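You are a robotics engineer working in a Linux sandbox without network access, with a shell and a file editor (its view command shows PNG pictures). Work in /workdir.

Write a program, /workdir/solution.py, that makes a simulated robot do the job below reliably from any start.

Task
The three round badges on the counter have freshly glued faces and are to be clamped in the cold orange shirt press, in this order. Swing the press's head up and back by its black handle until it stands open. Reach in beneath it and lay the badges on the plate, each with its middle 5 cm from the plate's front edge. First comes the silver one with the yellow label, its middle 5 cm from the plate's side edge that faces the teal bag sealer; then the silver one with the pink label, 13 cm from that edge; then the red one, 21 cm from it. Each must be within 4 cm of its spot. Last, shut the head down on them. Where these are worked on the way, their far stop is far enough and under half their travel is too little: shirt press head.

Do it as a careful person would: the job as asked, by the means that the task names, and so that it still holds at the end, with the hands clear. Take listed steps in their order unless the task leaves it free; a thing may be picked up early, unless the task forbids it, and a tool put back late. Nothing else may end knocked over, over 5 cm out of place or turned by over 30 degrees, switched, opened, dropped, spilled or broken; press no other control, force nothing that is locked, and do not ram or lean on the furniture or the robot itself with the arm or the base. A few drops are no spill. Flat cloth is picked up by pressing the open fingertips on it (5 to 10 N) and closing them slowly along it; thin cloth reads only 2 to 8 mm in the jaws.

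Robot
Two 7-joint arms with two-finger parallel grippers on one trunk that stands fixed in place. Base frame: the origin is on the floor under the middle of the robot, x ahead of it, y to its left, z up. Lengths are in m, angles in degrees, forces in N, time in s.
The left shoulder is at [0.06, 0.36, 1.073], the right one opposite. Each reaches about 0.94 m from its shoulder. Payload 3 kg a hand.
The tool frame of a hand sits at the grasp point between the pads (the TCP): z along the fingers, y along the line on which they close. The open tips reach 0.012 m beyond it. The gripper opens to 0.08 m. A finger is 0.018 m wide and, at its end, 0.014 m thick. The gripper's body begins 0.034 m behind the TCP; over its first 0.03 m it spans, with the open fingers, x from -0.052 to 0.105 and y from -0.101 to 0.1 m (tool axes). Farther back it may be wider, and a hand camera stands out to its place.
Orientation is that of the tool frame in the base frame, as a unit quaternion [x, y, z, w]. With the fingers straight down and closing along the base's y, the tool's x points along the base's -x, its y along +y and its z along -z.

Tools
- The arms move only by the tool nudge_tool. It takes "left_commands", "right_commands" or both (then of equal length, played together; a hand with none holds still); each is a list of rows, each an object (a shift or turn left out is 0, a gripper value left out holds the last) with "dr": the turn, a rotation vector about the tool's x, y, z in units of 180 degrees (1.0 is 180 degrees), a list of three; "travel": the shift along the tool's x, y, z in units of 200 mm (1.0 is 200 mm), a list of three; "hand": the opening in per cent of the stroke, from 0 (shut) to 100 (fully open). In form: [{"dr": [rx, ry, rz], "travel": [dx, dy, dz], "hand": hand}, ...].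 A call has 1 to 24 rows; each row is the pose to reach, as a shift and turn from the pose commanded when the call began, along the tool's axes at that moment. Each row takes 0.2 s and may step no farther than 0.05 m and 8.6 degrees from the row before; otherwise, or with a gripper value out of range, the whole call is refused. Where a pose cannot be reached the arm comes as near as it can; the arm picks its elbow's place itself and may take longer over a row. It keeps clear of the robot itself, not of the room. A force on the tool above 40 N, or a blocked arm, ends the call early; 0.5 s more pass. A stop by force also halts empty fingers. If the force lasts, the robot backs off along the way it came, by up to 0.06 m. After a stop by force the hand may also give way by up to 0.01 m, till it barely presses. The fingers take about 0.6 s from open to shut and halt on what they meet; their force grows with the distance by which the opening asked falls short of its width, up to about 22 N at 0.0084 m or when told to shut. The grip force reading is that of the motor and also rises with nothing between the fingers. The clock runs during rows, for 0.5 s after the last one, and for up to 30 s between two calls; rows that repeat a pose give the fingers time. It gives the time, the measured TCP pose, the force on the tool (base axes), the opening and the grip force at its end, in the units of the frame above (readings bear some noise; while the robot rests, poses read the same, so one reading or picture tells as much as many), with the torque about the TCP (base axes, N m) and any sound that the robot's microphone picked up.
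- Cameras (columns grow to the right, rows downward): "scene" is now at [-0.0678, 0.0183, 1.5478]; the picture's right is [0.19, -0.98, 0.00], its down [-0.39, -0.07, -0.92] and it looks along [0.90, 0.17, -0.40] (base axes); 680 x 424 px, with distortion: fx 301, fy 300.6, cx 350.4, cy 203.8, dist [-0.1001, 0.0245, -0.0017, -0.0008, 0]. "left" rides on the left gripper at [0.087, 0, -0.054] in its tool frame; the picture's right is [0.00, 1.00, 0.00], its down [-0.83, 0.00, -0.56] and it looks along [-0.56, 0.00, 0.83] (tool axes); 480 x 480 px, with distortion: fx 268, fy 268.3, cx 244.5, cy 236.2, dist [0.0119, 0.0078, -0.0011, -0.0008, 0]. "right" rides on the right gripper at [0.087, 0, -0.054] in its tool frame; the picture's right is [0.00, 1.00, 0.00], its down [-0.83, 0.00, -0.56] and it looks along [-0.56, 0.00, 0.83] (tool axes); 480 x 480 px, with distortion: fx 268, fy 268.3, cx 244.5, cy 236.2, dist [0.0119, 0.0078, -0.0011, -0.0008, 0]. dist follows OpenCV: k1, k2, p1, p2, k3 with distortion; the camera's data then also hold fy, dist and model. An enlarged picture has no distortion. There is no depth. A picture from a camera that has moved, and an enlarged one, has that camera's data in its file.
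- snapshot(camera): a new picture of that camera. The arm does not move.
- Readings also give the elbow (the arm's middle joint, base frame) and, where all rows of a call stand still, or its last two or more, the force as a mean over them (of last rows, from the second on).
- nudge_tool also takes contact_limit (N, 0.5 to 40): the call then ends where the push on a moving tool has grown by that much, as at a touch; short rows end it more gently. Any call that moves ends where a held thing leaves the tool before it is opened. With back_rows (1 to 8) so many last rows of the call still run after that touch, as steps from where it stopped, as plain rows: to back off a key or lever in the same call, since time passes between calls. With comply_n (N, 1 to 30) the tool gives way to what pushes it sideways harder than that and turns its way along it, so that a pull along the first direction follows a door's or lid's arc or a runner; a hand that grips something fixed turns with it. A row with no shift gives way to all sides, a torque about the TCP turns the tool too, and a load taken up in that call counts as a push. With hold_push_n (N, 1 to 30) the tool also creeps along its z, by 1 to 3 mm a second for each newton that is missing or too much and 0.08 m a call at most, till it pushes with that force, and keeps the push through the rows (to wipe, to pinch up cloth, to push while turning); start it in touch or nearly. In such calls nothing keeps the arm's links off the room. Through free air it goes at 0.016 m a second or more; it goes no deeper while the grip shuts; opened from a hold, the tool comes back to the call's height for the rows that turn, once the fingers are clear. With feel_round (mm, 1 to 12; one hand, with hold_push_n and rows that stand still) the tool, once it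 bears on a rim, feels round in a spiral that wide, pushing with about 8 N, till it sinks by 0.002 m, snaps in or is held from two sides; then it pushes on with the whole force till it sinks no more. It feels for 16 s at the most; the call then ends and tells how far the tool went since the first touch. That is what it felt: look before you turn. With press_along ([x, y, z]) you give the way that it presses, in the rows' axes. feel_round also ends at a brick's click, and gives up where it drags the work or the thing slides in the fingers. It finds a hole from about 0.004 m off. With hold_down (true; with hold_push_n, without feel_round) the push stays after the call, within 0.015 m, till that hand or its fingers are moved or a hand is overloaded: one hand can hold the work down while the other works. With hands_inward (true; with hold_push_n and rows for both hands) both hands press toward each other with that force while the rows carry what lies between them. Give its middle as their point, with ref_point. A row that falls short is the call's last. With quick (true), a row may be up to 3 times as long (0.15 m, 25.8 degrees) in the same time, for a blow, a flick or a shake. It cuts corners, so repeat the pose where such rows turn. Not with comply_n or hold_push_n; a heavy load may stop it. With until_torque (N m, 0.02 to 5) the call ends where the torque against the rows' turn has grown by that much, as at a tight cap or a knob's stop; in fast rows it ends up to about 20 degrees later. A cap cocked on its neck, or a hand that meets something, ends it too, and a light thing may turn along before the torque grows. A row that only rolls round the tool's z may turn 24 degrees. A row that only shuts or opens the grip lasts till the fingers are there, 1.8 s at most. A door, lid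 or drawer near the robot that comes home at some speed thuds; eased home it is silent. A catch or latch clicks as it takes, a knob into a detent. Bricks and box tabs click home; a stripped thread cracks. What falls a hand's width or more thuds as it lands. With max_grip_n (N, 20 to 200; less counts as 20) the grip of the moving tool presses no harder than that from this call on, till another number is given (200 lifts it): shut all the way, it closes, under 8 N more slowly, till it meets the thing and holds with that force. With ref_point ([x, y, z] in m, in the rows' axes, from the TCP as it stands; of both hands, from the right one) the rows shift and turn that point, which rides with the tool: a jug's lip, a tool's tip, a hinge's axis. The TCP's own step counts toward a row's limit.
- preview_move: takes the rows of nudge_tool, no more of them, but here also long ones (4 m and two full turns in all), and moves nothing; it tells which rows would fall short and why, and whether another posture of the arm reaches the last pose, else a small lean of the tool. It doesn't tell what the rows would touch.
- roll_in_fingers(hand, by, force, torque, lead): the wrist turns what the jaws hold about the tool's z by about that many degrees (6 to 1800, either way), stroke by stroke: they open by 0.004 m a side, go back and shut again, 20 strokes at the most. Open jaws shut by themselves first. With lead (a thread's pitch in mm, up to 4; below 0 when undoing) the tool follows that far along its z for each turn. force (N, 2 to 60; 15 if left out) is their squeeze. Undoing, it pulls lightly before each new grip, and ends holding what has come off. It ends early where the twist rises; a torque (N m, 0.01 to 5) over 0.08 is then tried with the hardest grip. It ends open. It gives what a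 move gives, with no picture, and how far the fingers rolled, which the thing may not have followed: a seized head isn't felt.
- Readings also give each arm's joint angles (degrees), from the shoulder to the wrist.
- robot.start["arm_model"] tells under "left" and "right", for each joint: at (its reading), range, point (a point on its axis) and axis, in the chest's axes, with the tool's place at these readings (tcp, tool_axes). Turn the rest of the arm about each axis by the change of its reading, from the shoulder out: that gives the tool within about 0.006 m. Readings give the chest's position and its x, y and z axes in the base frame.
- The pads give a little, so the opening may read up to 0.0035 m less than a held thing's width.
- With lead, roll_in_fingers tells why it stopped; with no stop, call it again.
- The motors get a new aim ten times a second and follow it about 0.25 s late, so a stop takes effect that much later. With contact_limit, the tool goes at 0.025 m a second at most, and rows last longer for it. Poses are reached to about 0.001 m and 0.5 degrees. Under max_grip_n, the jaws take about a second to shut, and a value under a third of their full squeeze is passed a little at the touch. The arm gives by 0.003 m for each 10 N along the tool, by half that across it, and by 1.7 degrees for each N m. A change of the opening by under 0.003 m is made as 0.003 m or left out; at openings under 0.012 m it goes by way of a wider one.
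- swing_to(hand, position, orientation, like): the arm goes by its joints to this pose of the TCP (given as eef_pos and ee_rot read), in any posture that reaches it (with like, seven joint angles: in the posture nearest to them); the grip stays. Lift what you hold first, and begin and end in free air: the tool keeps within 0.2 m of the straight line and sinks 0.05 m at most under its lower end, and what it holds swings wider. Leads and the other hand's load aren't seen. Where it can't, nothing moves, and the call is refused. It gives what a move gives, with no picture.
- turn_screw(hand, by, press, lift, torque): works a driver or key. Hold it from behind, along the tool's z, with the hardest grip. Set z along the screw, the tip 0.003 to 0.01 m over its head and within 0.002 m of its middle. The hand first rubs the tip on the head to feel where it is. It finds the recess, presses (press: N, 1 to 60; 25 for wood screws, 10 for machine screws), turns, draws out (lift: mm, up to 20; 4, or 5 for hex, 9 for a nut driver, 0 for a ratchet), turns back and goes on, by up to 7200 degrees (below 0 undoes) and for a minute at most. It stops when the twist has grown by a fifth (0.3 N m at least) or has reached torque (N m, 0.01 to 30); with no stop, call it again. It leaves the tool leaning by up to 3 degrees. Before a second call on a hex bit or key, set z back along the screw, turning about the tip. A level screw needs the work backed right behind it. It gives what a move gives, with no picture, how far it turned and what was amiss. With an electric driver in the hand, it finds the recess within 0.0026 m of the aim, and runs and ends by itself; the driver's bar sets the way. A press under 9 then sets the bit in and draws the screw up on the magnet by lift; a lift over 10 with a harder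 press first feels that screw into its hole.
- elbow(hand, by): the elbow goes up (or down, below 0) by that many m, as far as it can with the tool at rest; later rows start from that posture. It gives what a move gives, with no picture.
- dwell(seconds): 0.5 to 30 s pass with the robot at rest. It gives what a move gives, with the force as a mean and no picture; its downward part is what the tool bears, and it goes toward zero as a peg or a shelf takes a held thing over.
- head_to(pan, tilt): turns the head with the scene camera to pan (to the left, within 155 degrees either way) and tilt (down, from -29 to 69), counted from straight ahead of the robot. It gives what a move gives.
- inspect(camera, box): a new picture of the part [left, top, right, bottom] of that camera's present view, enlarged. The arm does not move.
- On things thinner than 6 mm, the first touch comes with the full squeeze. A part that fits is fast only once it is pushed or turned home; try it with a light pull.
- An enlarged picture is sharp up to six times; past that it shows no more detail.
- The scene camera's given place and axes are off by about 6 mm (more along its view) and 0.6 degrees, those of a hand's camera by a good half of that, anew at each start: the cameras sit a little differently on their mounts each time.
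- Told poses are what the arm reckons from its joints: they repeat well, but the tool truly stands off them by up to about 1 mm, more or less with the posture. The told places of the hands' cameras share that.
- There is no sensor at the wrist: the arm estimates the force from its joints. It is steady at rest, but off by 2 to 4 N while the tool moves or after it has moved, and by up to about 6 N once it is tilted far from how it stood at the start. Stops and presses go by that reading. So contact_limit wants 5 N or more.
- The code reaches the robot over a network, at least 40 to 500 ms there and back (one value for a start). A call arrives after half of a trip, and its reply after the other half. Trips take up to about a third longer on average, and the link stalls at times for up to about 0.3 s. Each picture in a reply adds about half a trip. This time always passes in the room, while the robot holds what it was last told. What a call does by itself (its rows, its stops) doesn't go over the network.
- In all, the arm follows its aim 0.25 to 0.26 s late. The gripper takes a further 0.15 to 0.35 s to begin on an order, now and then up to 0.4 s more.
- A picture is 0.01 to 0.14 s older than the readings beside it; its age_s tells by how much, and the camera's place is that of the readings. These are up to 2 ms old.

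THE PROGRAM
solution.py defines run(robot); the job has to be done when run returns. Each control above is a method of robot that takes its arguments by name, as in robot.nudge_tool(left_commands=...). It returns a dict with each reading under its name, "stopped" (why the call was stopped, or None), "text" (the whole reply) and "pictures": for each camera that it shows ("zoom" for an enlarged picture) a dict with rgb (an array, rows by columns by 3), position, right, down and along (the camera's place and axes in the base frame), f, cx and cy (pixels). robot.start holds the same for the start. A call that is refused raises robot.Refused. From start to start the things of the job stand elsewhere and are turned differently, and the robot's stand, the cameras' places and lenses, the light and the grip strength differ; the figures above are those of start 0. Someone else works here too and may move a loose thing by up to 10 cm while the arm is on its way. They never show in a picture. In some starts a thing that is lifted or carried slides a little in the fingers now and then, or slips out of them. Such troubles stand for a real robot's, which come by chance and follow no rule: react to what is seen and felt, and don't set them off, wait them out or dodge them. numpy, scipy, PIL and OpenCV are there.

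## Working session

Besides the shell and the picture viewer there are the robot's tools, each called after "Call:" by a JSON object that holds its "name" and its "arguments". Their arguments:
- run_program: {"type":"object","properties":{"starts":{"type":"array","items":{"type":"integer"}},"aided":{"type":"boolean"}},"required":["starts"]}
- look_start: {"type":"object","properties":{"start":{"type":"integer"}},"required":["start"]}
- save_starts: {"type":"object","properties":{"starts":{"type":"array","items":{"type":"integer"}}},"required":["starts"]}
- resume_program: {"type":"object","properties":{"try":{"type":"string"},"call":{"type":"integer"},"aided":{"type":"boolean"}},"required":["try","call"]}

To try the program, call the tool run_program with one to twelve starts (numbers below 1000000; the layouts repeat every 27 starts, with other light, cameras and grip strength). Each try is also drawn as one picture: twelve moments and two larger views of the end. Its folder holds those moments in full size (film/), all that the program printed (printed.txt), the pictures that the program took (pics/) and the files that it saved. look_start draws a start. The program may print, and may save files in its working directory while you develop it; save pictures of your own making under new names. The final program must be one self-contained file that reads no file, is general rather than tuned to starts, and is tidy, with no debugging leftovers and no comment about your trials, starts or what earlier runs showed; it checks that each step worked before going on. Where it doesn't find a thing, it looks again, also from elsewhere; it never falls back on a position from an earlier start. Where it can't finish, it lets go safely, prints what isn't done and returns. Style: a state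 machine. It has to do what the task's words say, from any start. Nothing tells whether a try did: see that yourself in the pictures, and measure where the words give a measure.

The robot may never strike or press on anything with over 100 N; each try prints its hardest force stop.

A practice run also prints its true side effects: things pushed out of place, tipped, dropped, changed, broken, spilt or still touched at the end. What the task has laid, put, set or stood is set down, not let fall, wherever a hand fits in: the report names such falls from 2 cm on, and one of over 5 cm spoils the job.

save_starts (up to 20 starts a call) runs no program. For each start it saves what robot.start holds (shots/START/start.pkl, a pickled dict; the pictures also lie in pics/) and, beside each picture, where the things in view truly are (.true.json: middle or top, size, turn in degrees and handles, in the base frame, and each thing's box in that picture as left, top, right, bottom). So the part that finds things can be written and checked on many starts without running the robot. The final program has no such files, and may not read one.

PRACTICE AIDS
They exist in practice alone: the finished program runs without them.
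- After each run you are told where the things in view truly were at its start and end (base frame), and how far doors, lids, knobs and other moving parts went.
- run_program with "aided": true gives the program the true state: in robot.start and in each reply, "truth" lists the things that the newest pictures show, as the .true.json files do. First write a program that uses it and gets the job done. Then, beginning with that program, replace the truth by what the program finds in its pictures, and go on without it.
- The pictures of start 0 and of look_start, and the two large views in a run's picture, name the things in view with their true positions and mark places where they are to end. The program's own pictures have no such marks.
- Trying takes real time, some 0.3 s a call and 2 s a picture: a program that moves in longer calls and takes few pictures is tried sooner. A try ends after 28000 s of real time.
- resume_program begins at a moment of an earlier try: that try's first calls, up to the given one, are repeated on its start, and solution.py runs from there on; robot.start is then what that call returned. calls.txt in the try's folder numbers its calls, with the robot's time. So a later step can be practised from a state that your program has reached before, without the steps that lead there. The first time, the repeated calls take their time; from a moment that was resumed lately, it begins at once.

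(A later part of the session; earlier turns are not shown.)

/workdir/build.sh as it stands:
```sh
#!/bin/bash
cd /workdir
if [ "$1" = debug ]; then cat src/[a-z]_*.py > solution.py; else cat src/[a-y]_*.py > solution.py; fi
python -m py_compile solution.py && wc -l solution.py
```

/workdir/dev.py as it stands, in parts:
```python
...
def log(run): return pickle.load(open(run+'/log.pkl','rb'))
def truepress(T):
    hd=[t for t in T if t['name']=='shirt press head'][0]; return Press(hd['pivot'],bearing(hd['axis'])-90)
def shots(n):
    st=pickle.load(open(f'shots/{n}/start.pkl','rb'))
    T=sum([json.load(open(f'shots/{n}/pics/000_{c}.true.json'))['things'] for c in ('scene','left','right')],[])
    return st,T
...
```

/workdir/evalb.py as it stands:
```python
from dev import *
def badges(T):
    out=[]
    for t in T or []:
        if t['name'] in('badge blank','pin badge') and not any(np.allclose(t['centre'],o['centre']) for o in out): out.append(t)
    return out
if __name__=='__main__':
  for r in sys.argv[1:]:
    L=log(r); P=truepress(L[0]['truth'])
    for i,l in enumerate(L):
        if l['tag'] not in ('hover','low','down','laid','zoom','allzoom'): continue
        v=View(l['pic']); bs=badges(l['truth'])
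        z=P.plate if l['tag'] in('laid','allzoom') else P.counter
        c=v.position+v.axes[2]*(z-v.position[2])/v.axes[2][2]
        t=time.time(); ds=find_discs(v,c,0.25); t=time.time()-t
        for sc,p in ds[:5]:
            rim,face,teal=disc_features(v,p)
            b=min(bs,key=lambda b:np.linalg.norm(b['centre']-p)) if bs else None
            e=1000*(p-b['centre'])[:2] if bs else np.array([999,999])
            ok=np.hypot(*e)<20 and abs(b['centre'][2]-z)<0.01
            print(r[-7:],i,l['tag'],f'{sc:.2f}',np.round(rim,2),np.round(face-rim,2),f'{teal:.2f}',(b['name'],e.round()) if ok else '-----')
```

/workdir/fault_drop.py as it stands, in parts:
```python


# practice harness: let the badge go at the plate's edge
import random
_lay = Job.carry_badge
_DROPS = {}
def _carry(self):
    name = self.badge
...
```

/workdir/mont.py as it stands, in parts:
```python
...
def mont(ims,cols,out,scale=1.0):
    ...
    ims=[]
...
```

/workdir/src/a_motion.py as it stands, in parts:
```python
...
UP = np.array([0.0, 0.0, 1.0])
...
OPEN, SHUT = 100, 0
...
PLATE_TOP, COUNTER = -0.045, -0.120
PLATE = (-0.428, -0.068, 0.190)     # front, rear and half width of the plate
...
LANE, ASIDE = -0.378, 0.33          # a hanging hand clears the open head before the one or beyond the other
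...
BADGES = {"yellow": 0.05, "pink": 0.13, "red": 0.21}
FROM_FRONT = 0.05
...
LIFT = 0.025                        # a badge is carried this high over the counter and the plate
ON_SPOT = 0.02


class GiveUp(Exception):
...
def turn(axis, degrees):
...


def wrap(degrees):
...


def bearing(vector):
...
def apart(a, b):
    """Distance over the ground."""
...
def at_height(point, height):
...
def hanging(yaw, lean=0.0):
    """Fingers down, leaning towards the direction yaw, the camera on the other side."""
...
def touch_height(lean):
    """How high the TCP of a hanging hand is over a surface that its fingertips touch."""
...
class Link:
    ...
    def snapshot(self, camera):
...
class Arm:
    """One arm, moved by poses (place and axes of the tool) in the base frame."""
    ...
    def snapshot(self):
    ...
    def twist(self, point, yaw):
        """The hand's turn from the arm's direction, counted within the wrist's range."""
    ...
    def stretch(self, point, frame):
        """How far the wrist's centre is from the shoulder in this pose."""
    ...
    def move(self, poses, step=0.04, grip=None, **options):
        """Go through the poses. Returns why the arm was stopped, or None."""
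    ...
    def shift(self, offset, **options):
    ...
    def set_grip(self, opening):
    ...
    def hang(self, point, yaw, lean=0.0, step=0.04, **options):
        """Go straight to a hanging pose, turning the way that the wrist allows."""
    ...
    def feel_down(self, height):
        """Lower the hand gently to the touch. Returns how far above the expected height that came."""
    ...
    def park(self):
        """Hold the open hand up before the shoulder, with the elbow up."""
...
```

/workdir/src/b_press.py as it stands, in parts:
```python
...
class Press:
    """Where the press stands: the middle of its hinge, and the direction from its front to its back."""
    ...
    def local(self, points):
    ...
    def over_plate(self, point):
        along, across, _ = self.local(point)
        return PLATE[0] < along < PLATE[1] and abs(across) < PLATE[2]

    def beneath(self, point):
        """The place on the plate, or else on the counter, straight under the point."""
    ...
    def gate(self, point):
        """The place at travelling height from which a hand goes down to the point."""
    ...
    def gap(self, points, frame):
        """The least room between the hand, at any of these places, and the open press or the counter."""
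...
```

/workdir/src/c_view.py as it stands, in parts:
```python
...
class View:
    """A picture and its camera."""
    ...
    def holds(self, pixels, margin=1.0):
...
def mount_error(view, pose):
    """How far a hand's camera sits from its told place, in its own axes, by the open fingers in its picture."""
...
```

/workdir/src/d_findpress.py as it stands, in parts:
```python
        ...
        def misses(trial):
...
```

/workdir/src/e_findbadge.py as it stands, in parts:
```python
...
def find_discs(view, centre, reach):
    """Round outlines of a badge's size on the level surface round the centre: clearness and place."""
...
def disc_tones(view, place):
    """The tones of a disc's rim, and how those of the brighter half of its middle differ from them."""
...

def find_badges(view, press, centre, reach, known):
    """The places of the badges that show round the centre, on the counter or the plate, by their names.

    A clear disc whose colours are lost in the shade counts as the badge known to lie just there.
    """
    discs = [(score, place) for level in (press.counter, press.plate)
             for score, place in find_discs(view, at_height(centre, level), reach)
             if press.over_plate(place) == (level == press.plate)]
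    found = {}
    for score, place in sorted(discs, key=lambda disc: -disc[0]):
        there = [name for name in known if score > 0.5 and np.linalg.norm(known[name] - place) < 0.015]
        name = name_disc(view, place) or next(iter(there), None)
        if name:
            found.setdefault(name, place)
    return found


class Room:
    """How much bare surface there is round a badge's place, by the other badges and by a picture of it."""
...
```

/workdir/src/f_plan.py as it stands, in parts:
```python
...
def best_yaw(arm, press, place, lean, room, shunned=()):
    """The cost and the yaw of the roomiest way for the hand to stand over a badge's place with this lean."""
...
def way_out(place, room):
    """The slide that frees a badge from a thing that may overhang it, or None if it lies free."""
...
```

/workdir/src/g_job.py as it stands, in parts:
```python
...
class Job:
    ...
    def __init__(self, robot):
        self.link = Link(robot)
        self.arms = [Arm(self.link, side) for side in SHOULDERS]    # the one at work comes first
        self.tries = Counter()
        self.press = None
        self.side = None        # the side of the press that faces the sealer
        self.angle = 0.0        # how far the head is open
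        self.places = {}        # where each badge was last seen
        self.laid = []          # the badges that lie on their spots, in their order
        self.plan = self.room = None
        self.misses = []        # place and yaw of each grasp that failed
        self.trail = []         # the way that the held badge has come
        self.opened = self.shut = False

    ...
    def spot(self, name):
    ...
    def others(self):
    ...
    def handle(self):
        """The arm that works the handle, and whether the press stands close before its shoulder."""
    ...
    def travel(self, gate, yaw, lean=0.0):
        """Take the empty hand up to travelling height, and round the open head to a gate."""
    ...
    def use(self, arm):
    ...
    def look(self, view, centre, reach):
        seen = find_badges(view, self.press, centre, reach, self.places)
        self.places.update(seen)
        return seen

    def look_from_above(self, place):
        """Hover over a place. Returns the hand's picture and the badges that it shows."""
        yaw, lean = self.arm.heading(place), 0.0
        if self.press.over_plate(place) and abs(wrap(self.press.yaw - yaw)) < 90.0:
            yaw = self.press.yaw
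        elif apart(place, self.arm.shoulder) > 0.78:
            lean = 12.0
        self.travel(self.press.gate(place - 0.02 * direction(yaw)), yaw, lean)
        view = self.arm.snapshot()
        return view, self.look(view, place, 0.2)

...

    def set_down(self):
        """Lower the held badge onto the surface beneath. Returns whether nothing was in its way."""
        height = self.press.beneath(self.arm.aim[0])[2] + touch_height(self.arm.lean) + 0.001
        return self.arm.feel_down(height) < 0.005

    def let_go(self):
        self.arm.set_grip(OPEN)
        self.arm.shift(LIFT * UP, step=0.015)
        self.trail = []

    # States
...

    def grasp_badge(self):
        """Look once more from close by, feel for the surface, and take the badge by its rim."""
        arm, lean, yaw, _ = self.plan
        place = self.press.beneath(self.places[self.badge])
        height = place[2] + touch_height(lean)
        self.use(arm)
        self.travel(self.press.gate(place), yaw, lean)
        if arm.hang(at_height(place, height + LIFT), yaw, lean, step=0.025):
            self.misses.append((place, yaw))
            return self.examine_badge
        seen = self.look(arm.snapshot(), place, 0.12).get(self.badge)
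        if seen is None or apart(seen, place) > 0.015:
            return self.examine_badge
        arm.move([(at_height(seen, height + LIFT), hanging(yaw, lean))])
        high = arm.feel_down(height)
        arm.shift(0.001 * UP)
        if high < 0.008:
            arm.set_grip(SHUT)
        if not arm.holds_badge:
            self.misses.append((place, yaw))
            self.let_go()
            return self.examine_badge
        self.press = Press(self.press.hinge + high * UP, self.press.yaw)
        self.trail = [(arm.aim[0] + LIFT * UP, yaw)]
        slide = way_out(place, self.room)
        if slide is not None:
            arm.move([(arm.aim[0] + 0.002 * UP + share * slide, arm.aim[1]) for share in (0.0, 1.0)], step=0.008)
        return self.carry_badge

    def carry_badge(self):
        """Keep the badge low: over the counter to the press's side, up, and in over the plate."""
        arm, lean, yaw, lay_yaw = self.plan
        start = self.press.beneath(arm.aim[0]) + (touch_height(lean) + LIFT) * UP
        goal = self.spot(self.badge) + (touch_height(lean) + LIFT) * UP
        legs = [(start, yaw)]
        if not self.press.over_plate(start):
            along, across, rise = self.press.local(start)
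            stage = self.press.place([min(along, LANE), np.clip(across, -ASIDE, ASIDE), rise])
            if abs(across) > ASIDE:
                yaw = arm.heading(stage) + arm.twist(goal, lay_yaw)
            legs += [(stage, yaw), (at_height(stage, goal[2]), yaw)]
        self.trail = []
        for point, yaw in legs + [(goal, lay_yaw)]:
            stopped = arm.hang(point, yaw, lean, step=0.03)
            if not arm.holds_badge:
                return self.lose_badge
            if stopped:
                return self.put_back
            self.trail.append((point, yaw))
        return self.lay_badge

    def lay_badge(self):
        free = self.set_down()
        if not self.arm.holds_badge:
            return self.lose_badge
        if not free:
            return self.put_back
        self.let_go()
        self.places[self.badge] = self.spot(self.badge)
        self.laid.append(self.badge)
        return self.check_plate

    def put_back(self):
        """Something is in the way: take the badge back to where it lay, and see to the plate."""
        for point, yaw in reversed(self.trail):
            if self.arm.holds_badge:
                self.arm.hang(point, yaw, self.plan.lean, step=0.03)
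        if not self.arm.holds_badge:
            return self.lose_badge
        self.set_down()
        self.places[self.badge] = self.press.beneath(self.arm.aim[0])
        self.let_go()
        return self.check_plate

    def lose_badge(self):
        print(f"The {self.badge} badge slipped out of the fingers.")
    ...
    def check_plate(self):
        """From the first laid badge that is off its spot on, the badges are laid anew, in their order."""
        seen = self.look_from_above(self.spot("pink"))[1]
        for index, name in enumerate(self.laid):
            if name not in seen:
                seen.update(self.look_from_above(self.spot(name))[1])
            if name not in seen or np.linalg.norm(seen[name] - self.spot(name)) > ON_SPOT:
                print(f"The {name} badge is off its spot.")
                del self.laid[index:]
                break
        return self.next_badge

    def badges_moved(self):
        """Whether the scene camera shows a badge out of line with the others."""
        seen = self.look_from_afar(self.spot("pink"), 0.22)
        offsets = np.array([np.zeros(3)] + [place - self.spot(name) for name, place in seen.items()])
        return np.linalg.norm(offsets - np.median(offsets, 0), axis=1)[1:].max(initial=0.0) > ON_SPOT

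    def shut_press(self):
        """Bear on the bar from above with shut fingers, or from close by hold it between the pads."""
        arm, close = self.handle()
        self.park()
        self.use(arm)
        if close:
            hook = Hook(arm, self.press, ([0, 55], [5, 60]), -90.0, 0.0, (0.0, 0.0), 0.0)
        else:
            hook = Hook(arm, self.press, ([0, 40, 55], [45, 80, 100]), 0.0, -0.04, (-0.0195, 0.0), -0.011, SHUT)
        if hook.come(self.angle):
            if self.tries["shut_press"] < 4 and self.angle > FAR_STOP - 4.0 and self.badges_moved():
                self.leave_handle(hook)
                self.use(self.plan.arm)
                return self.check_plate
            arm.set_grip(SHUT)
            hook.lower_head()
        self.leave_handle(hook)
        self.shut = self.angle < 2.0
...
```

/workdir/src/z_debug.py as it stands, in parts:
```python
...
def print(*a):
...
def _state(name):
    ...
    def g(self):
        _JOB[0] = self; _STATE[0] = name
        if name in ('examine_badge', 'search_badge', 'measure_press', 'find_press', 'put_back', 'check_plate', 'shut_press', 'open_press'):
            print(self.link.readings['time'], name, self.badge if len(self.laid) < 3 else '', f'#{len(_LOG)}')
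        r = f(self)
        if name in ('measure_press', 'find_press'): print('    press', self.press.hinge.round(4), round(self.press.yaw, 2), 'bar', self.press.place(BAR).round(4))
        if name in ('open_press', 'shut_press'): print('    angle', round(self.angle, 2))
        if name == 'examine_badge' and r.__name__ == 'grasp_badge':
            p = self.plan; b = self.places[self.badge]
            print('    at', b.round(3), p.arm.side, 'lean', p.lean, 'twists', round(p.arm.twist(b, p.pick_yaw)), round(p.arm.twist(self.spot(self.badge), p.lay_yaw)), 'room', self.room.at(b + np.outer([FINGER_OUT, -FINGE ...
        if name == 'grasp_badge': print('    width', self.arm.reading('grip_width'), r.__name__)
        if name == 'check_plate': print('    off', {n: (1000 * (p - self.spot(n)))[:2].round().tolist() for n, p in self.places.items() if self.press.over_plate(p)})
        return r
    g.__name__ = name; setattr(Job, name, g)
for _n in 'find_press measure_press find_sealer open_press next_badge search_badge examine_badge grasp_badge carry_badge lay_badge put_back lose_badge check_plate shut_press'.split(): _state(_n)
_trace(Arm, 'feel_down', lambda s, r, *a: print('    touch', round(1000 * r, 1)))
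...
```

```bash
cd /workdir && cp -r src src_v1 && python - <<'E'
def sub(f,a,b):
    s=open(f).read(); assert s.count(a)==1,(f,a,s.count(a)); open(f,'w').write(s.replace(a,b))
sub('src/a_motion.py',"ON_SPOT = 0.02\n","ON_SPOT = 0.02\nTURN_LEANS = (28.0, -78.0)          # a badge taken with the first lean stands past upright at the second\n")
sub('src/b_press.py','''        along, across, _ = self.local(point)
        return PLATE[0] < along < PLATE[1] and abs(across) < PLATE[2]
''','''        """Whether a badge here would lie on the plate, if only on its edge."""
        along, across, _ = self.local(point)
        return PLATE[0] - 0.01 < along < PLATE[1] and abs(across) < PLATE[2] + 0.01
''')
sub('src/e_findbadge.py','''def find_badges(view, press, centre, reach, known):
    """The places of the badges that show round the centre, on the counter or the plate, by their names.

    A clear disc whose colours are lost in the shade counts as the badge known to lie just there.
    """
''','''def face_down(view, place):
    """Whether a disc shows no label."""
    return bool(np.all(np.abs(disc_tones(view, place)[1]) < [0.2, 0.08, 0.1]))


def find_badges(view, press, centre, reach, known, fallen):
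    """The places of the badges that show round the centre, on the counter or the plate, by their names.

    A clear disc whose colours tell nothing counts as the badge known to lie just there, or else,
    if it lies face down, as the one that has fallen.
    """
''')
sub('src/e_findbadge.py','''    found = {}
''','''    found, backs = {}, {}
''')
sub('src/e_findbadge.py','''            found.setdefault(name, place)
    return found
''','''            found.setdefault(name, place)
        elif fallen and score > 0.5 and face_down(view, place):
            backs.setdefault(fallen, place)
    return {**backs, **found}
''')
f='src/g_job.py'
sub(f,'''        self.plan = self.room = None
''','''        self.fallen = None      # the badge that has fallen and is not laid yet
        self.plan = self.room = None
''')
sub(f,"reach, self.places)\n","reach, self.places, self.fallen)\n")
sub(f,"if self.press.over_plate(place) and abs(wrap(self.press.yaw - yaw)) < 90.0:","if abs(self.press.local(place)[1]) < ASIDE - 0.05 and abs(wrap(self.press.yaw - yaw)) < 90.0:")
s=open(f).read()
a=s.index("    def grasp_badge(self):"); b=s.index("    def carry_badge(self):")
s=s[:a]+'''    def grasp_badge(self):
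        """Take the badge, and slide it out from whatever lies close by."""
        arm, lean, yaw, _ = self.plan
        if not self.take(arm, yaw, lean):
            return self.examine_badge
        slide = way_out(self.places[self.badge], self.room)
        if slide is not None:
            arm.move([(arm.aim[0] + 0.002 * UP + share * slide, arm.aim[1]) for share in (0.0, 1.0)], step=0.008)
        return self.carry_badge

'''+s[b:]
open(f,'w').write(s)
sub(f,'''    def set_down(self):
''','''    def take(self, arm, yaw, lean):
        """Look once more from close by, feel for the surface, and grip the badge's rim. Returns whether it holds."""
        place = self.press.beneath(self.places[self.badge])
        height = place[2] + touch_height(lean)
        self.use(arm)
        self.travel(self.press.gate(place), yaw, lean)
        if not arm.hang(at_height(place, height + LIFT), yaw, lean, step=0.025):
            seen = self.look(arm.snapshot(), place, 0.12).get(self.badge, place)
            if apart(seen, place) > 0.015:
                return False
            arm.move([(at_height(seen, height + LIFT), hanging(yaw, lean))])
            high = arm.feel_down(height)
            arm.shift(0.001 * UP)
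            if high < 0.008:
                arm.set_grip(SHUT)
            if arm.holds_badge:
                self.press = Press(self.press.hinge + (high if high > -0.008 else 0.0) * UP, self.press.yaw)
                return True
            self.let_go()
        self.misses.append((place, yaw))
        return False

    def set_down(self):
''')
sub(f,'''        self.arm.shift(LIFT * UP, step=0.015)
        self.trail = []
''','''        self.arm.shift(LIFT * UP, step=0.015)
''')
sub(f,'''        self.laid.append(self.badge)
''','''        self.laid.append(self.badge)
        self.fallen = None
''')
sub(f,'''        self.places[self.badge] = self.press.beneath(self.arm.aim[0])
        self.arm.shift(LIFT * UP)
        self.trail = []
        return self.examine_badge
''','''        self.places[self.badge] = self.press.beneath(self.arm.aim[0])
        self.fallen = self.badge
        self.arm.shift(LIFT * UP)
        return self.examine_badge
''')
sub(f,'''        seen = self.look_from_above(self.spot("pink"))[1]
''','''        view, seen = self.look_from_above(self.spot("pink"))
''')
sub(f,'''                del self.laid[index:]
                break
        return self.next_badge
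''','''                del self.laid[index:]
                return self.next_badge
        return self.turn_badge if self.laid and face_down(view, seen[self.laid[-1]]) else self.next_badge

    def turn_badge(self):
        """Hold a face-down badge on edge just over the free half of the plate, so that it tips face up."""
        name = self.laid.pop()
        arm, close = self.handle()
        place = self.places[name]
        yaw = best_yaw(arm, self.press, place, TURN_LEANS[0], Room(place, self.others()))[1]
        if close or yaw is None or self.tries["turn_badge"] > 5:
            print(f"The {name} badge cannot be turned over and stays face down.")
            self.laid.append(name)
            return self.next_badge
        if self.take(arm, yaw, TURN_LEANS[0]):
            edge = self.press.place([PLATE[0] + 0.1, -0.1 * self.side, PLATE_TOP + 0.047])
            yaw = self.press.yaw + 179.0 * arm.mirror
            above = self.press.place([LANE - 0.02, -0.1 * self.side, PLATE_TOP + 0.06])
            arm.shift(LIFT * UP)
            arm.hang(above, yaw, -20.0)
            arm.move([(point, hanging(yaw, TURN_LEANS[1])) for point in (above, edge)], step=0.02)
            arm.set_grip(OPEN)
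            arm.move([(above + 0.03 * UP, hanging(yaw, lean)) for lean in (TURN_LEANS[1], -20.0)])
            self.places[name], self.fallen = self.press.beneath(edge), name
            self.park()
        return self.examine_badge
''')
sub('src/z_debug.py',"lose_badge check_plate","lose_badge turn_badge check_plate")
sub('src/z_debug.py',"'put_back', 'check_plate',","'put_back', 'turn_badge', 'check_plate',")
E
cat > t13.py <<'E'
from dev import *
class L:
    def __init__(s,st): s.readings=st
for n in (0,2,8,15,12,26):
    st,T=shots(n); P=truepress(T); arm=Arm(L(st),'right')
    spots=[P.place([PLATE[0]+FROM_FRONT,(PLATE[2]-d),PLATE_TOP]) for d in BADGES.values()]
    print(n,[ (round(c,1),y and round(y)) for c,y in (best_yaw(arm,P,s,28.0,Room(s,spots[:i])) for i,s in enumerate(spots))])
    edge=P.place([PLATE[0] + 0.1, -0.1, PLATE_TOP + 0.047]); print('   gap',P.gap([edge],hanging(P.yaw+179,-78)),arm.stretch(edge,hanging(P.yaw+179,-78)), arm.twist(edge,P.yaw+179))
# how far real faces are from counting as face down
from evalb import badges
W=[]
for r in sorted(glob.glob('runs/01[678]*')):
    for l in log(r):
        if l['tag']!='check_plate': continue
        v=View(l['pic']); P=Press(*l['press'])
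        for s,p in find_discs(v,P.place([LANE,0.06,PLATE_TOP]),0.12):
            d=disc_tones(v,p)[1]; W.append(float(np.max(np.abs(d)/[0.2,0.08,0.1])))
print(len(W),np.sort(W)[:10].round(2))
E
python t13.py
```

```text
0 [(5.0, -60), (8.7, 58), (8.8, 61)]
   gap 0.005655358805017861 0.3984262739185255 171.93327028359892
2 [(4.8, -59), (8.8, 59), (8.9, 61)]
   gap 0.005655358805017861 0.4009844522908684 181.3662479914558
8 [(4.9, -59), (8.7, 58), (8.8, 61)]
   gap 0.005655358805017861 0.39960150748300194 176.6337520085442
15 [(5.1, -57), (8.7, 57), (8.7, 60)]
   gap 0.005655358805017861 0.40161539523327905 167.3262896871152
12 [(4.8, -105), (9.2, -113), (9.2, -128)]
   gap 0.005655358805017861 0.17192295728007248 197.43911645172807
26 [(5.1, -106), (9.0, 43), (9.2, -110)]
   gap 0.005655358805017861 0.18211953383795712 182.45701731968188
180 [4.68 4.76 5.23 5.27 5.28 5.28 5.28 5.29 5.32 5.33]
```

```bash
cd /workdir && python - <<'E'
def sub(f,a,b):
    s=open(f).read(); assert s.count(a)==1,(f,a,s.count(a)); open(f,'w').write(s.replace(a,b))
f='src/g_job.py'
sub(f,'''                seen.update(self.look_from_above(self.spot(name))[1])
''','''                view, seen = self.look_from_above(self.spot(name))
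''')
E
./build.sh debug && cat fault_drop.py >> solution.py
```

```text
1219 solution.py
```

Call:
{"name": "run_program", "arguments": {"starts": [141,142,143,144,145,147], "aided": true}}

```text
start 141: the program ran to its end; ended at 141 s after 94 calls; force stops 22, the hardest at 47 N; side effects: yellow blank was dropped, not set down; picture: runs/020_start141/film.png
truly, at the start (base frame, m): shirt press head middle [0.762, -0.185, 0.979], turned to -0.0 degrees (shut 0.0, open 55.0); badge blank middle [0.677, 0.346, 0.883], turned 68.0 degrees; badge blank middle [0.546, 0.373, 0.883], turned -100.0 degrees; pin badge middle [0.562, 0.458, 0.883], turned -100.0 degrees
truly, at the end (base frame, m): shirt press head middle [0.841, -0.185, 1.175], turned to 54.2 degrees (shut 0.0, open 55.0); shirt press platen top [0.748, -0.185, 0.955], turned -90.0 degrees
truly, parts that move: shirt press head turns from 0 (shut) to 55 (open) degrees: -0 at the start, -0 to 55 on the way, 54.2 at the end; shirt press heat knob turns from 0 (shut) to 120 (open) degrees: 0 at the start, 0 to 0 on the way, 0 at the end; shirt press power switch turns from -7 (shut) to 7 (open) degrees: -7 at the start, -7 to -7 on the way, -7 at the end; bag sealer timer knob turns from 0 (shut) to 270 (open) degrees: -0 at the start, -0 to -0 on the way, -0 at the end; bag sealer power switch turns from -7 (shut) to 7 (open) degrees: -7 at the start, -7 to -7 on the way, -7 at the end; bag sealer bar turns from 0 (shut) to 20 (open) degrees: -0 at the start, -0 to -0 on the way, -0 at the end; badge press lever turns from 0 (shut) to 53 (open) degrees: -0 at the start, -0 to -0 on the way, -0 at the end; label printer power button slides from 0 (shut) to 2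 (open) mm: -0 at the start, -0 to -0 on the way, -0 at the end
The harness drops yellow at 0.207
The yellow badge slipped out of the fingers.
Stopped: the yellow badge is nowhere to be seen. Not done: lay the yellow badge, lay the pink badge, lay the red badge, shut the press.

start 142: the program ran to its end; ended at 153 s after 86 calls; force stops 15, the hardest at 45 N; side effects: yellow blank on the floor; yellow blank was dropped, not set down; picture: runs/020_start142/film.png
truly, at the start (base frame, m): shirt press head middle [0.762, -0.185, 0.979], turned to -0.0 degrees (shut 0.0, open 55.0); badge blank middle [0.693, 0.22, 0.883], turned 33.0 degrees; badge blank middle [0.784, 0.389, 0.883], turned -58.0 degrees; pin badge middle [0.601, 0.435, 0.883], turned -62.0 degrees
truly, at the end (base frame, m): 
truly, parts that move: shirt press head turns from 0 (shut) to 55 (open) degrees: -0 at the start, -0 to 55 on the way, 54 at the end; shirt press heat knob turns from 0 (shut) to 120 (open) degrees: 0 at the start, 0 to 0 on the way, 0 at the end; shirt press power switch turns from -7 (shut) to 7 (open) degrees: -7 at the start, -7 to -7 on the way, -7 at the end; bag sealer timer knob turns from 0 (shut) to 270 (open) degrees: -0 at the start, -0 to -0 on the way, -0 at the end; bag sealer power switch turns from -7 (shut) to 7 (open) degrees: -7 at the start, -7 to -7 on the way, -7 at the end; bag sealer bar turns from 0 (shut) to 20 (open) degrees: -0 at the start, -0 to -0 on the way, -0 at the end
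The harness drops yellow at 0.204
The yellow badge slipped out of the fingers.
Stopped: the yellow badge is nowhere to be seen. Not done: lay the yellow badge, lay the pink badge, lay the red badge, shut the press.

start 143: the program ran to its end; ended at 280 s after 181 calls; force stops 23, the hardest at 46 N; side effects: pink blank on the floor; pink blank was dropped, not set down; picture: runs/020_start143/film.png
truly, at the start (base frame, m): shirt press head middle [0.762, -0.235, 0.979], turned to -0.0 degrees (shut 0.0, open 55.0); badge blank middle [0.673, 0.309, 0.883], turned -81.0 degrees; badge blank middle [0.764, 0.149, 0.883], turned -41.0 degrees; pin badge middle [0.582, 0.328, 0.883], turned -31.0 degrees
truly, at the end (base frame, m): shirt press head middle [0.841, -0.235, 1.175], turned to 54.1 degrees (shut 0.0, open 55.0); badge blank middle [0.617, -0.094, 0.958], turned -112.0 degrees; shirt press platen top [0.748, -0.235, 0.955], turned -90.0 degrees
truly, parts that move: shirt press head turns from 0 (shut) to 55 (open) degrees: -0 at the start, -0 to 55 on the way, 54.1 at the end; shirt press heat knob turns from 0 (shut) to 120 (open) degrees: 0 at the start, 0 to 0 on the way, 0 at the end; shirt press power switch turns from -7 (shut) to 7 (open) degrees: -7 at the start, -7 to -7 on the way, -7 at the end; bag sealer timer knob turns from 0 (shut) to 270 (open) degrees: -0 at the start, -0 to -0 on the way, -0 at the end; bag sealer power switch turns from -7 (shut) to 7 (open) degrees: -7 at the start, -7 to -7 on the way, -7 at the end; bag sealer bar turns from 0 (shut) to 20 (open) degrees: -0 at the start, -0 to -0 on the way, -0 at the end; badge press lever turns from 0 (shut) to 53 (open) degrees: -0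 at the start, -0 to -0 on the way, -0 at the end
The harness drops yellow at 0.205
The yellow badge slipped out of the fingers.
The harness drops pink at 0.201
The pink badge slipped out of the fingers.
Stopped: the pink badge is nowhere to be seen. Not done: lay the pink badge, lay the red badge, shut the press.

start 144: the program ran to its end; ended at 220 s after 121 calls; force stops 20, the hardest at 46 N; side effects: none; picture: runs/020_start144/film.png
truly, at the start (base frame, m): shirt press head middle [0.762, -0.185, 0.979], turned to -0.0 degrees (shut 0.0, open 55.0); badge blank middle [0.604, 0.239, 0.883], turned -148.0 degrees; badge blank middle [0.71, 0.255, 0.883], turned 161.0 degrees; pin badge middle [0.567, 0.454, 0.883], turned 150.0 degrees
truly, at the end (base frame, m): shirt press head middle [0.84, -0.185, 1.174], turned to 53.9 degrees (shut 0.0, open 55.0); badge blank middle [0.587, 0.0, 0.958], turned 169.0 degrees; shirt press platen top [0.748, -0.185, 0.955], turned -90.0 degrees; badge blank middle [0.71, 0.255, 0.883], turned 161.0 degrees
truly, parts that move: shirt press head turns from 0 (shut) to 55 (open) degrees: -0 at the start, -0 to 55 on the way, 53.9 at the end; shirt press heat knob turns from 0 (shut) to 120 (open) degrees: 0 at the start, 0 to 0 on the way, 0 at the end; shirt press power switch turns from -7 (shut) to 7 (open) degrees: -7 at the start, -7 to -7 on the way, -7 at the end; bag sealer timer knob turns from 0 (shut) to 270 (open) degrees: -0 at the start, -0 to -0 on the way, -0 at the end; bag sealer power switch turns from -7 (shut) to 7 (open) degrees: -7 at the start, -7 to -7 on the way, -7 at the end; bag sealer bar turns from 0 (shut) to 20 (open) degrees: -0 at the start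, -0 to -0 on the way, -0 at the end; badge press lever turns from 0 (shut) to 53 (open) degrees: -0 at the start, -0 to -0 on the way, -0 at the end; label printer power button slides from 0 (shut) to 2 (open) mm: -0 at the start, -0 to -0 on the way, -0 at the end
The harness drops yellow at 0.212
The yellow badge slipped out of the fingers.
Stopped: the yellow badge is nowhere to be seen. Not done: lay the yellow badge, lay the pink badge, lay the red badge, shut the press.

start 145: the program ran to its end; ended at 418 s after 195 calls; force stops 31, the hardest at 68 N; side effects: pink blank was dropped, not set down; picture: runs/020_start145/film.png
truly, at the start (base frame, m): shirt press head middle [0.762, -0.185, 0.979], turned to -0.0 degrees (shut 0.0, open 55.0); badge blank middle [0.675, 0.21, 0.883], turned 125.0 degrees; badge blank middle [0.554, 0.343, 0.883], turned 157.0 degrees; pin badge middle [0.583, 0.459, 0.883], turned -148.0 degrees
truly, at the end (base frame, m): shirt press head middle [0.84, -0.185, 1.175], turned to 54.0 degrees (shut 0.0, open 55.0); badge blank middle [0.615, -0.045, 0.958], turned 99.0 degrees; shirt press platen top [0.748, -0.185, 0.955], turned -90.0 degrees; badge blank middle [0.615, 0.026, 0.883], turned -80.0 degrees; pin badge middle [0.583, 0.459, 0.883], turned -148.0 degrees
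truly, parts that move: shirt press head turns from 0 (shut) to 55 (open) degrees: -0 at the start, -0 to 55 on the way, 54 at the end; shirt press heat knob turns from 0 (shut) to 120 (open) degrees: 0 at the start, 0 to 0 on the way, 0 at the end; shirt press power switch turns from -7 (shut) to 7 (open) degrees: -7 at the start, -7 to -7 on the way, -7 at the end; bag sealer timer knob turns from 0 (shut) to 270 (open) degrees: -0 at the start, -0 to -0 on the way, -0 at the end; bag sealer power switch turns from -7 (shut) to 7 (open) degrees: -7 at the start, -7 to -7 on the way, -7 at the end; bag sealer bar turns from 0 (shut) to 20 (open) degrees: -0 at the start, -0 to -0 on the way, -0 at the end
The harness drops yellow at 0.197
The yellow badge slipped out of the fingers.
The harness drops pink at 0.213
The pink badge slipped out of the fingers.
Stopped: the step 'examine_badge' keeps failing. Not done: lay the pink badge, lay the red badge, shut the press.

start 147: the program ran to its end; ended at 343 s after 192 calls; force stops 29, the hardest at 44 N; side effects: none; picture: runs/020_start147/film.png
truly, at the start (base frame, m): shirt press head middle [0.373, -0.705, 0.979], turned to -0.0 degrees (shut 0.0, open 55.0); badge blank middle [0.676, -0.075, 0.883], turned 134.0 degrees; shirt press platen top [0.363, -0.695, 0.955], turned -135.0 degrees; badge blank middle [0.697, -0.174, 0.883], turned -28.0 degrees; pin badge middle [0.807, -0.085, 0.883], turned 102.0 degrees
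truly, at the end (base frame, m): shirt press head middle [0.373, -0.705, 0.982], turned to 0.7 degrees (shut 0.0, open 55.0); badge blank middle [0.363, -0.503, 0.958], turned -94.0 degrees; shirt press platen top [0.363, -0.695, 0.955], turned -135.0 degrees; badge blank middle [0.311, -0.558, 0.958], turned 48.0 degrees; pin badge middle [0.256, -0.61, 0.958], turned -150.0 degrees
truly, parts that move: shirt press head turns from 0 (shut) to 55 (open) degrees: -0 at the start, -0 to 55 on the way, 0.7 at the end; shirt press heat knob turns from 0 (shut) to 120 (open) degrees: 0 at the start, 0 to 0 on the way, 0 at the end; shirt press power switch turns from -7 (shut) to 7 (open) degrees: -7 at the start, -7 to -7 on the way, -7 at the end; bag sealer power switch turns from -7 (shut) to 7 (open) degrees: -7 at the start, -7 to -7 on the way, -7 at the end; bag sealer timer knob turns from 0 (shut) to 270 (open) degrees: -0 at the start, -0 to -0 on the way, -0 at the end; badge press lever turns from 0 (shut) to 53 (open) degrees: -0 at the start, -0 to -0 on the way, -0 at the end; bag sealer bar turns from 0 (shut) to 20 (open) degrees: -0 at the start, -0 to -0 on the way, -0 at the end; packing counter first bay top drawer slides from 0 (shut) to 381 (open) mm: 0 at the start, 0 to 0 on the way, 0 at the end
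The harness drops yellow at 0.21
The yellow badge slipped out of the fingers.
The harness drops pink at 0.196
The pink badge slipped out of the fingers.
The pink badge cannot be turned over and stays face down.
The harness drops red at 0.196
The red badge slipped out of the fingers.
The red badge cannot be turned over and stays face down.
The three badges are clamped in the press.
```

```bash
cd /workdir && for n in 141 142 143 144 145 147; do echo "== $n"; sed -n '/harness/,$p' runs/020_start$n/debug.txt | cut -c1-230 | head -34; done; python - <<'E'
from dev import *
from evalb import badges
for n in (141,142,143,144):
    L=log(f'runs/020_start{n}'); print(n); last=None
    for i,l in enumerate(L):
        b=[(x['centre'],x['tilt']) for x in badges(l['truth'])]
        if b!=last: print('  ',i,l['tag'],b)
        last=b
E
```

```text
== 141
The harness drops yellow at 0.207
The yellow badge slipped out of the fingers.
89.1 examine_badge yellow #6
99.8 search_badge yellow #7
Stopped: the yellow badge is nowhere to be seen. Not done: lay the yellow badge, lay the pink badge, lay the red badge, shut the press.
== 142
The harness drops yellow at 0.204
    ! 93.4 nudge_tool  heard: thud [0.614 0.018 0.993] [39, 22, -9, 100, 4, 58, -7]
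The yellow badge slipped out of the fingers.
    ! 94.3 nudge_tool  heard: thud [0.614 0.018 1.017] [39, 21, -8, 99, 3, 61, -7]
94.3 examine_badge yellow #5
104.9 search_badge yellow #6
Stopped: the yellow badge is nowhere to be seen. Not done: lay the yellow badge, lay the pink badge, lay the red badge, shut the press.
== 143
The harness drops yellow at 0.205
The yellow badge slipped out of the fingers.
88.7 examine_badge yellow #5
99.7 examine_badge yellow #6
    at [0.619 0.077 0.88 ] right lean 0.0 twists 0 0 room [0.151 0.13 ] slide None
    touch 1.0
    width 0.0568 carry_badge
    touch 0.1
124.4 check_plate pink #8
    off {'yellow': [-2.0, 0.0]}
126.9 turn_badge pink #9
    touch -0.3
    ! 154.4 nudge_tool  right hand out of reach, approached as far as the arm can: row 9 (row 9: joint 5 at its end (1 is at the shoulder); short by 0.017 m and 3.0 degrees) [ 0.597 -0.334  1.016] [84, -60, -88, 150, -164, 49, -70
166.5 examine_badge yellow #10
169.8 examine_badge yellow #11
    at [ 0.574 -0.34   0.956] right lean 0.0 twists 0 0 room [0.16 0.16] slide None
    width 0.0801 examine_badge
173.8 examine_badge yellow #13
    at [ 0.618 -0.392  0.956] right lean 0.0 twists 0 0 room [0.16 0.16] slide None
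    touch 0.4
    width 0.0554 carry_badge
    touch -0.3
198.1 check_plate pink #15
    off {'yellow': [1.0, 0.0]}
200.5 examine_badge pink #16
    at [0.762 0.149 0.881] left lean 4.0 twists 0 -15 room [0.047 0.125] slide None
    touch -1.0
    width 0.0563 carry_badge
The harness drops pink at 0.201
    ! 227.3 nudge_tool  heard: thud [ 0.615 -0.032  0.992] [28, 25, 7, 97, -2, 54, -23]
The pink badge slipped out of the fingers.
    ! 228.1 nudge_tool  heard: thud [ 0.614 -0.032  1.017] [28, 23, 8, 96, -2, 57, -23]
228.1 examine_badge pink #18
237.5 search_badge pink #19
== 144
The harness drops yellow at 0.212
The yellow badge slipped out of the fingers.
103.6 examine_badge yellow #5
    at [0.615 0.03  0.88 ] right lean -24.0 twists 55 35 room [0.024 0.021] slide [1.5308085e-18 2.5000000e-02 0.0000000e+00]
    touch 0.1
    width 0.0543 carry_badge
    touch -0.5
138.4 check_plate pink #7
    off {'yellow': [-1.0, -3.0]}
142.7 turn_badge pink #8
    touch -0.2
161.7 examine_badge yellow #9
166.3 search_badge yellow #10
Stopped: the yellow badge is nowhere to be seen. Not done: lay the yellow badge, lay the pink badge, lay the red badge, shut the press.
== 145
The harness drops yellow at 0.197
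The yellow badge slipped out of the fingers.
81.4 examine_badge yellow #5
    at [0.617 0.011 0.956] left lean 0.0 twists 0 0 room [0.16 0.16] slide None
    touch -0.2
    width 0.055 carry_badge
    touch 0.1
107.8 check_plate pink #7
    off {'yellow': [-1.0, 0.0]}
111.4 examine_badge pink #8
    at [0.553 0.342 0.88 ] left lean 0.0 twists 10 -15 room [0.048 0.073] slide None
    touch 0.3
    width 0.0539 carry_badge
The harness drops pink at 0.213
The pink badge slipped out of the fingers.
139.3 examine_badge pink #10
    at [0.616 0.026 0.881] right lean -24.0 twists 55 45 room [0.02  0.018] slide [1.5308085e-18 2.5000000e-02 0.0000000e+00]
    ! 156.1 nudge_tool stopped in row 6 (right hand): the force on the tool passed its limit at 49 N (the reading [0.616 0.028 0.963] [46, 39, -8, 76, -14, 81, -47]
    width 0.08 examine_badge
156.1 examine_badge pink #11
    at [0.616 0.026 0.881] right lean -24.0 twists 60 45 room [0.016 0.022] slide [1.5308085e-18 2.5000000e-02 0.0000000e+00]
    ! 168.1 nudge_tool stopped in row 6 (right hand): the force on the tool passed its limit at 48 N (the reading [0.616 0.026 0.964] [45, 39, -7, 77, -15, 80, -52]
    width 0.08 examine_badge
168.1 examine_badge pink #12
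    at [0.616 0.026 0.881] right lean -24.0 twists 50 45 room [0.022 0.014] slide [1.5308085e-18 2.5000000e-02 0.0000000e+00]
    ! 180.5 nudge_tool stopped in row 6 (right hand): the force on the tool passed its limit at 68 N (the reading [0.618 0.029 0.962] [46, 39, -8, 77, -14, 80, -40]
    width 0.08 examine_badge
180.5 examine_badge pink #13
    at [0.616 0.026 0.881] right lean -40.0 twists 70 40 room [0.008 0.03 ] slide [1.5308085e-18 2.5000000e-02 0.0000000e+00]
    ! 192.8 nudge_tool stopped in row 6 (right hand): the force on the tool passed its limit at 48 N (the reading [0.616 0.027 0.969] [49, 42, -7, 73, -30, 87, -55]
    width 0.08 examine_badge
192.8 examine_badge pink #14
    at [0.616 0.026 0.881] right lean -32.0 twists 45 45 room [0.026 0.008] slide [1.5308085e-18 2.5000000e-02 0.0000000e+00]
    ! 205.2 nudge_tool stopped in row 6 (right hand): the force on the tool passed its limit at 50 N (the reading [0.619 0.029 0.964] [45, 47, -7, 64, -17, 93, -36]
== 147
The harness drops yellow at 0.21
The yellow badge slipped out of the fingers.
113.0 examine_badge yellow #6
116.0 examine_badge yellow #7
    at [ 0.454 -0.473  0.881] right lean -24.0 twists 60 40 room [0.029 0.031] slide [0.01767767 0.01767767 0.        ]
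    touch -0.6
    width 0.0538 carry_badge
    touch 0.1
147.2 check_plate pink #9
    off {'yellow': [-6.0, -0.0]}
152.4 examine_badge pink #10
    at [ 0.697 -0.173  0.88 ] right lean 0.0 twists 0 55 room [0.102 0.135] slide None
    touch 0.3
    width 0.0554 carry_badge
The harness drops pink at 0.196
The pink badge slipped out of the fingers.
179.1 examine_badge pink #12
183.6 examine_badge pink #13
    at [ 0.471 -0.398  0.88 ] right lean 0.0 twists -100 60 room [0.114 0.059] slide None
    touch 0.1
    width 0.0558 carry_badge
    touch -0.1
220.1 check_plate red #15
    off {'pink': [0.0, 0.0], 'yellow': [-7.0, -0.0]}
224.5 turn_badge red #16
The pink badge cannot be turned over and stays face down.
224.5 examine_badge red #16
    at [ 0.807 -0.085  0.88 ] right lean 8.0 twists 0 -55 room [0.086 0.132] slide None
    touch -0.0
    width 0.0558 carry_badge
The harness drops red at 0.196
The red badge slipped out of the fingers.
257.5 examine_badge red #18
261.8 examine_badge red #19
141
   0 measure_press [([0.677, 0.346, 0.883], 0), ([0.546, 0.373, 0.883], 0), ([0.562, 0.458, 0.883], 0)]
   6 examine_badge [([0.789, 0.309, 0.908], 90), ([0.546, 0.373, 0.883], 0), ([0.562, 0.458, 0.883], 0)]
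   12 search_badge [([0.789, 0.309, 0.908], 90)]
   15 search_badge [([0.789, 0.309, 0.908], 90), ([0.546, 0.373, 0.883], 0), ([0.562, 0.458, 0.883], 0)]
   16 search_badge []
142
   0 measure_press [([0.693, 0.22, 0.883], 0), ([0.784, 0.389, 0.883], 0), ([0.601, 0.435, 0.883], 0)]
   5 examine_badge []
143
   0 measure_press [([0.673, 0.309, 0.883], 0), ([0.764, 0.149, 0.883], 0), ([0.582, 0.328, 0.883], 0)]
   5 examine_badge [([0.619, 0.075, 0.883], 180), ([0.764, 0.149, 0.883], 0), ([0.582, 0.328, 0.883], 0)]
   8 check_plate [([0.612, -0.095, 0.958], 180), ([0.764, 0.149, 0.883], 0), ([0.582, 0.328, 0.883], 0)]
   10 examine_badge [([0.574, -0.34, 0.958], 0), ([0.764, 0.149, 0.883], 0), ([0.582, 0.328, 0.883], 0)]
   12 grasp_badge [([0.617, -0.392, 0.958], 0), ([0.764, 0.149, 0.883], 0), ([0.582, 0.328, 0.883], 0)]
   15 check_plate [([0.617, -0.094, 0.958], 0), ([0.764, 0.149, 0.883], 0), ([0.582, 0.328, 0.883], 0)]
   18 examine_badge [([0.617, -0.094, 0.958], 0), ([0.559, 0.053, 0.029], 90), ([0.582, 0.328, 0.883], 0)]
   24 search_badge [([0.617, -0.094, 0.958], 0), ([0.559, 0.053, 0.029], 90)]
   26 search_badge [([0.617, -0.094, 0.958], 0), ([0.582, 0.328, 0.883], 0)]
   28 search_badge [([0.617, -0.094, 0.958], 0)]
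144
   0 measure_press [([0.604, 0.239, 0.883], 0), ([0.71, 0.255, 0.883], 0), ([0.567, 0.454, 0.883], 0)]
   5 examine_badge [([0.614, 0.029, 0.883], 180), ([0.71, 0.255, 0.883], 0), ([0.567, 0.454, 0.883], 0)]
   7 check_plate [([0.613, -0.048, 0.958], 180), ([0.71, 0.255, 0.883], 0), ([0.567, 0.454, 0.883], 0)]
   9 examine_badge [([0.587, 0.0, 0.958], 180), ([0.71, 0.255, 0.883], 0), ([0.567, 0.454, 0.883], 0)]
   17 search_badge [([0.587, 0.0, 0.958], 180), ([0.71, 0.255, 0.883], 0)]
   18 search_badge [([0.587, 0.0, 0.958], 180), ([0.71, 0.255, 0.883], 0), ([0.567, 0.454, 0.883], 0)]
   19 search_badge [([0.587, 0.0, 0.958], 180)]
```

```bash
cd /workdir && grep -n "" runs/020_start144/calls.txt | sed -n '84,108p' | cut -c1-260; ls runs/020_start144/film; python - <<'E'
from dev import *
L=log('runs/020_start144')
mont([L[i]['pic']['rgb'] for i in (7,8,9)],3,'v/a.png',1.0)
E
```

```text
84:84 154.3 s nudge_tool
85:85 155.4 s nudge_tool
86:86 158.2 s nudge_tool
87:87 160.4 s nudge_tool
88:88 161.7 s nudge_tool
89:89 163.3 s nudge_tool
90:90 166.3 s nudge_tool
91:91 166.7 s snapshot
92:92 170.6 s nudge_tool
93:93 171.6 s nudge_tool
94:94 172.0 s inspect
95:95 172.8 s inspect
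96:96 175.1 s head_to
97:97 175.4 s snapshot
98:98 176.0 s inspect
99:99 178.7 s head_to
100:100 179.1 s snapshot
101:101 179.7 s inspect
102:102 183.7 s nudge_tool
103:103 184.1 s snapshot
104:104 188.1 s nudge_tool
105:105 189.2 s nudge_tool
106:106 192.7 s nudge_tool
107:107 193.0 s snapshot
108:108 195.6 s nudge_tool
00_0s.png
01_21s.png
02_39s.png
03_50s.png
04_69s.png
05_85s.png
06_104s.png
07_127s.png
08_151s.png
09_171s.png
10_189s.png
11_220s.png
```

View /workdir/v/a.png

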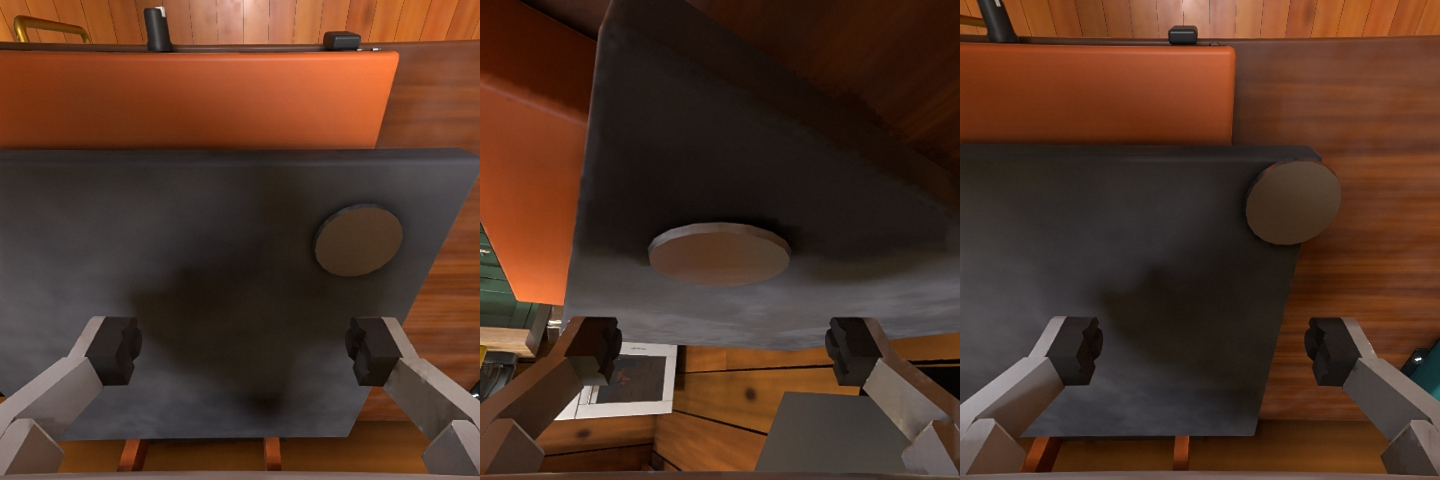

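```bash
cd /workdir && cat > t14.py <<'E'
from dev import *
from evalb import badges
rows=[]
for r in sorted(glob.glob('runs/01[78]*')+glob.glob('runs/020*')):
    L=log(r); M={}
    for l in L:
        if l['cam'] in ('left','right') and l['cam'] not in M and abs(l['readings'][l['cam']+'_grip_width']-0.08)<0.001:
            c=l['cam']; rd=l['readings']; e=mount_error(View(l['pic']),(np.array(rd[c+'_eef_pos']),Rotation.from_quat(rd[c+'_ee_rot']).as_matrix()))
            if np.any(e): M[c]=e
    for a,b in zip(L,L[1:]):
        if a['tag']=='examine_badge' and b['tag']=='grasp_badge':
            c=b['cam']; rd=b['readings']; p=np.array(rd[c+'_eef_pos']); R=Rotation.from_quat(rd[c+'_ee_rot']).as_matrix()
            lean=np.degrees(np.arcsin(-R[2,0])); yaw=bearing(R[:,1])-90
            tb=[t for t in badges(b['truth']) if apart(np.array(t['centre']),p)<0.02]
            if not tb: continue
            t=np.array(tb[0]['centre']); P=Press(*b['press']); es=[]
            for l in (a,b):
                v=View(l['pic']); v.position=v.position+M.get(l['cam'],np.zeros(3))@v.axes
                D=[q for s,q in find_discs(v,P.beneath(t),0.03) if apart(q,t)<0.02]
                es+= list((1000*(D[0]-t)@turn('z',yaw))[:2]) if D else [np.nan]*2
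            rows.append([lean,tb[0]['tilt']]+es)
rows=np.array(rows)
for lo,hi in ((-45,-10),(-10,2),(2,10),(10,18),(18,30)):
  for tilt in (0,180):
    k=rows[(rows[:,0]>lo)&(rows[:,0]<=hi)&(rows[:,1]==tilt)][:,2:]
    if len(k): print(lo,hi,tilt,len(k),'mean',np.nanmean(k,0).round(1),'sd',np.nanstd(k,0).round(1),'max',np.nanmax(np.abs(k),0).round(1),'nan',np.isnan(k[:,2]).sum())
st,T=shots(0); print([t for t in T if 'platen' in t['name']])
E
python t14.py 2>&1 | grep -v Warn
```

```text
  if len(k): print(lo,hi,tilt,len(k),'mean',np.nanmean(k,0).round(1),'sd',np.nanstd(k,0).round(1),'max',np.nanmax(np.abs(k),0).round(1),'nan',np.isnan(k[:,2]).sum())
  var = nanvar(a, axis=axis, dtype=dtype, out=out, ddof=ddof,
  if len(k): print(lo,hi,tilt,len(k),'mean',np.nanmean(k,0).round(1),'sd',np.nanstd(k,0).round(1),'max',np.nanmax(np.abs(k),0).round(1),'nan',np.isnan(k[:,2]).sum())
-45 -10 0 1 mean [0.7 0.7 nan nan] sd [ 0.  0. nan nan] max [0.7 0.7 nan nan] nan 1
-45 -10 180 2 mean [ 0.2 -0.  -0.3 -1. ] sd [0.2 1.  0.  0. ] max [0.3 1.  0.3 1. ] nan 1
-10 2 0 53 mean [-0.8 -0.  -0.2  0.1] sd [1.2 0.9 1.1 0.7] max [3.1 2.5 2.9 2.1] nan 0
-10 2 180 2 mean [1.  1.4 1.5 0.6] sd [0.3 0.2 0.5 0.4] max [1.2 1.6 2.  1. ] nan 0
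2 10 0 24 mean [-1.3  0.1 -0.8  0.1] sd [1.  1.  0.9 0.7] max [3.1 3.4 2.6 1.7] nan 0
10 18 0 5 mean [-0.6 -0.5 -0.5  0.2] sd [0.9 1.  1.5 0.5] max [1.4 1.7 3.  0.9] nan 0
18 30 0 1 mean [0. 0. 0. 0.] sd [0. 0. 0. 0.] max [0. 0. 0. 0.] nan 0
[{'name': 'shirt press platen', 'top': [0.748, -0.185, 0.955], 'size': [0.38, 0.36], 'yaw': -90.0}, {'name': 'shirt press platen', 'top': [0.748, -0.185, 0.955], 'size': [0.38, 0.36], 'yaw': -90.0}, {'name': 'shirt press platen', 'top': [0.748, -0.185, 0.955], 'size': [0.38, 0.36], 'yaw': -90.0}]
```

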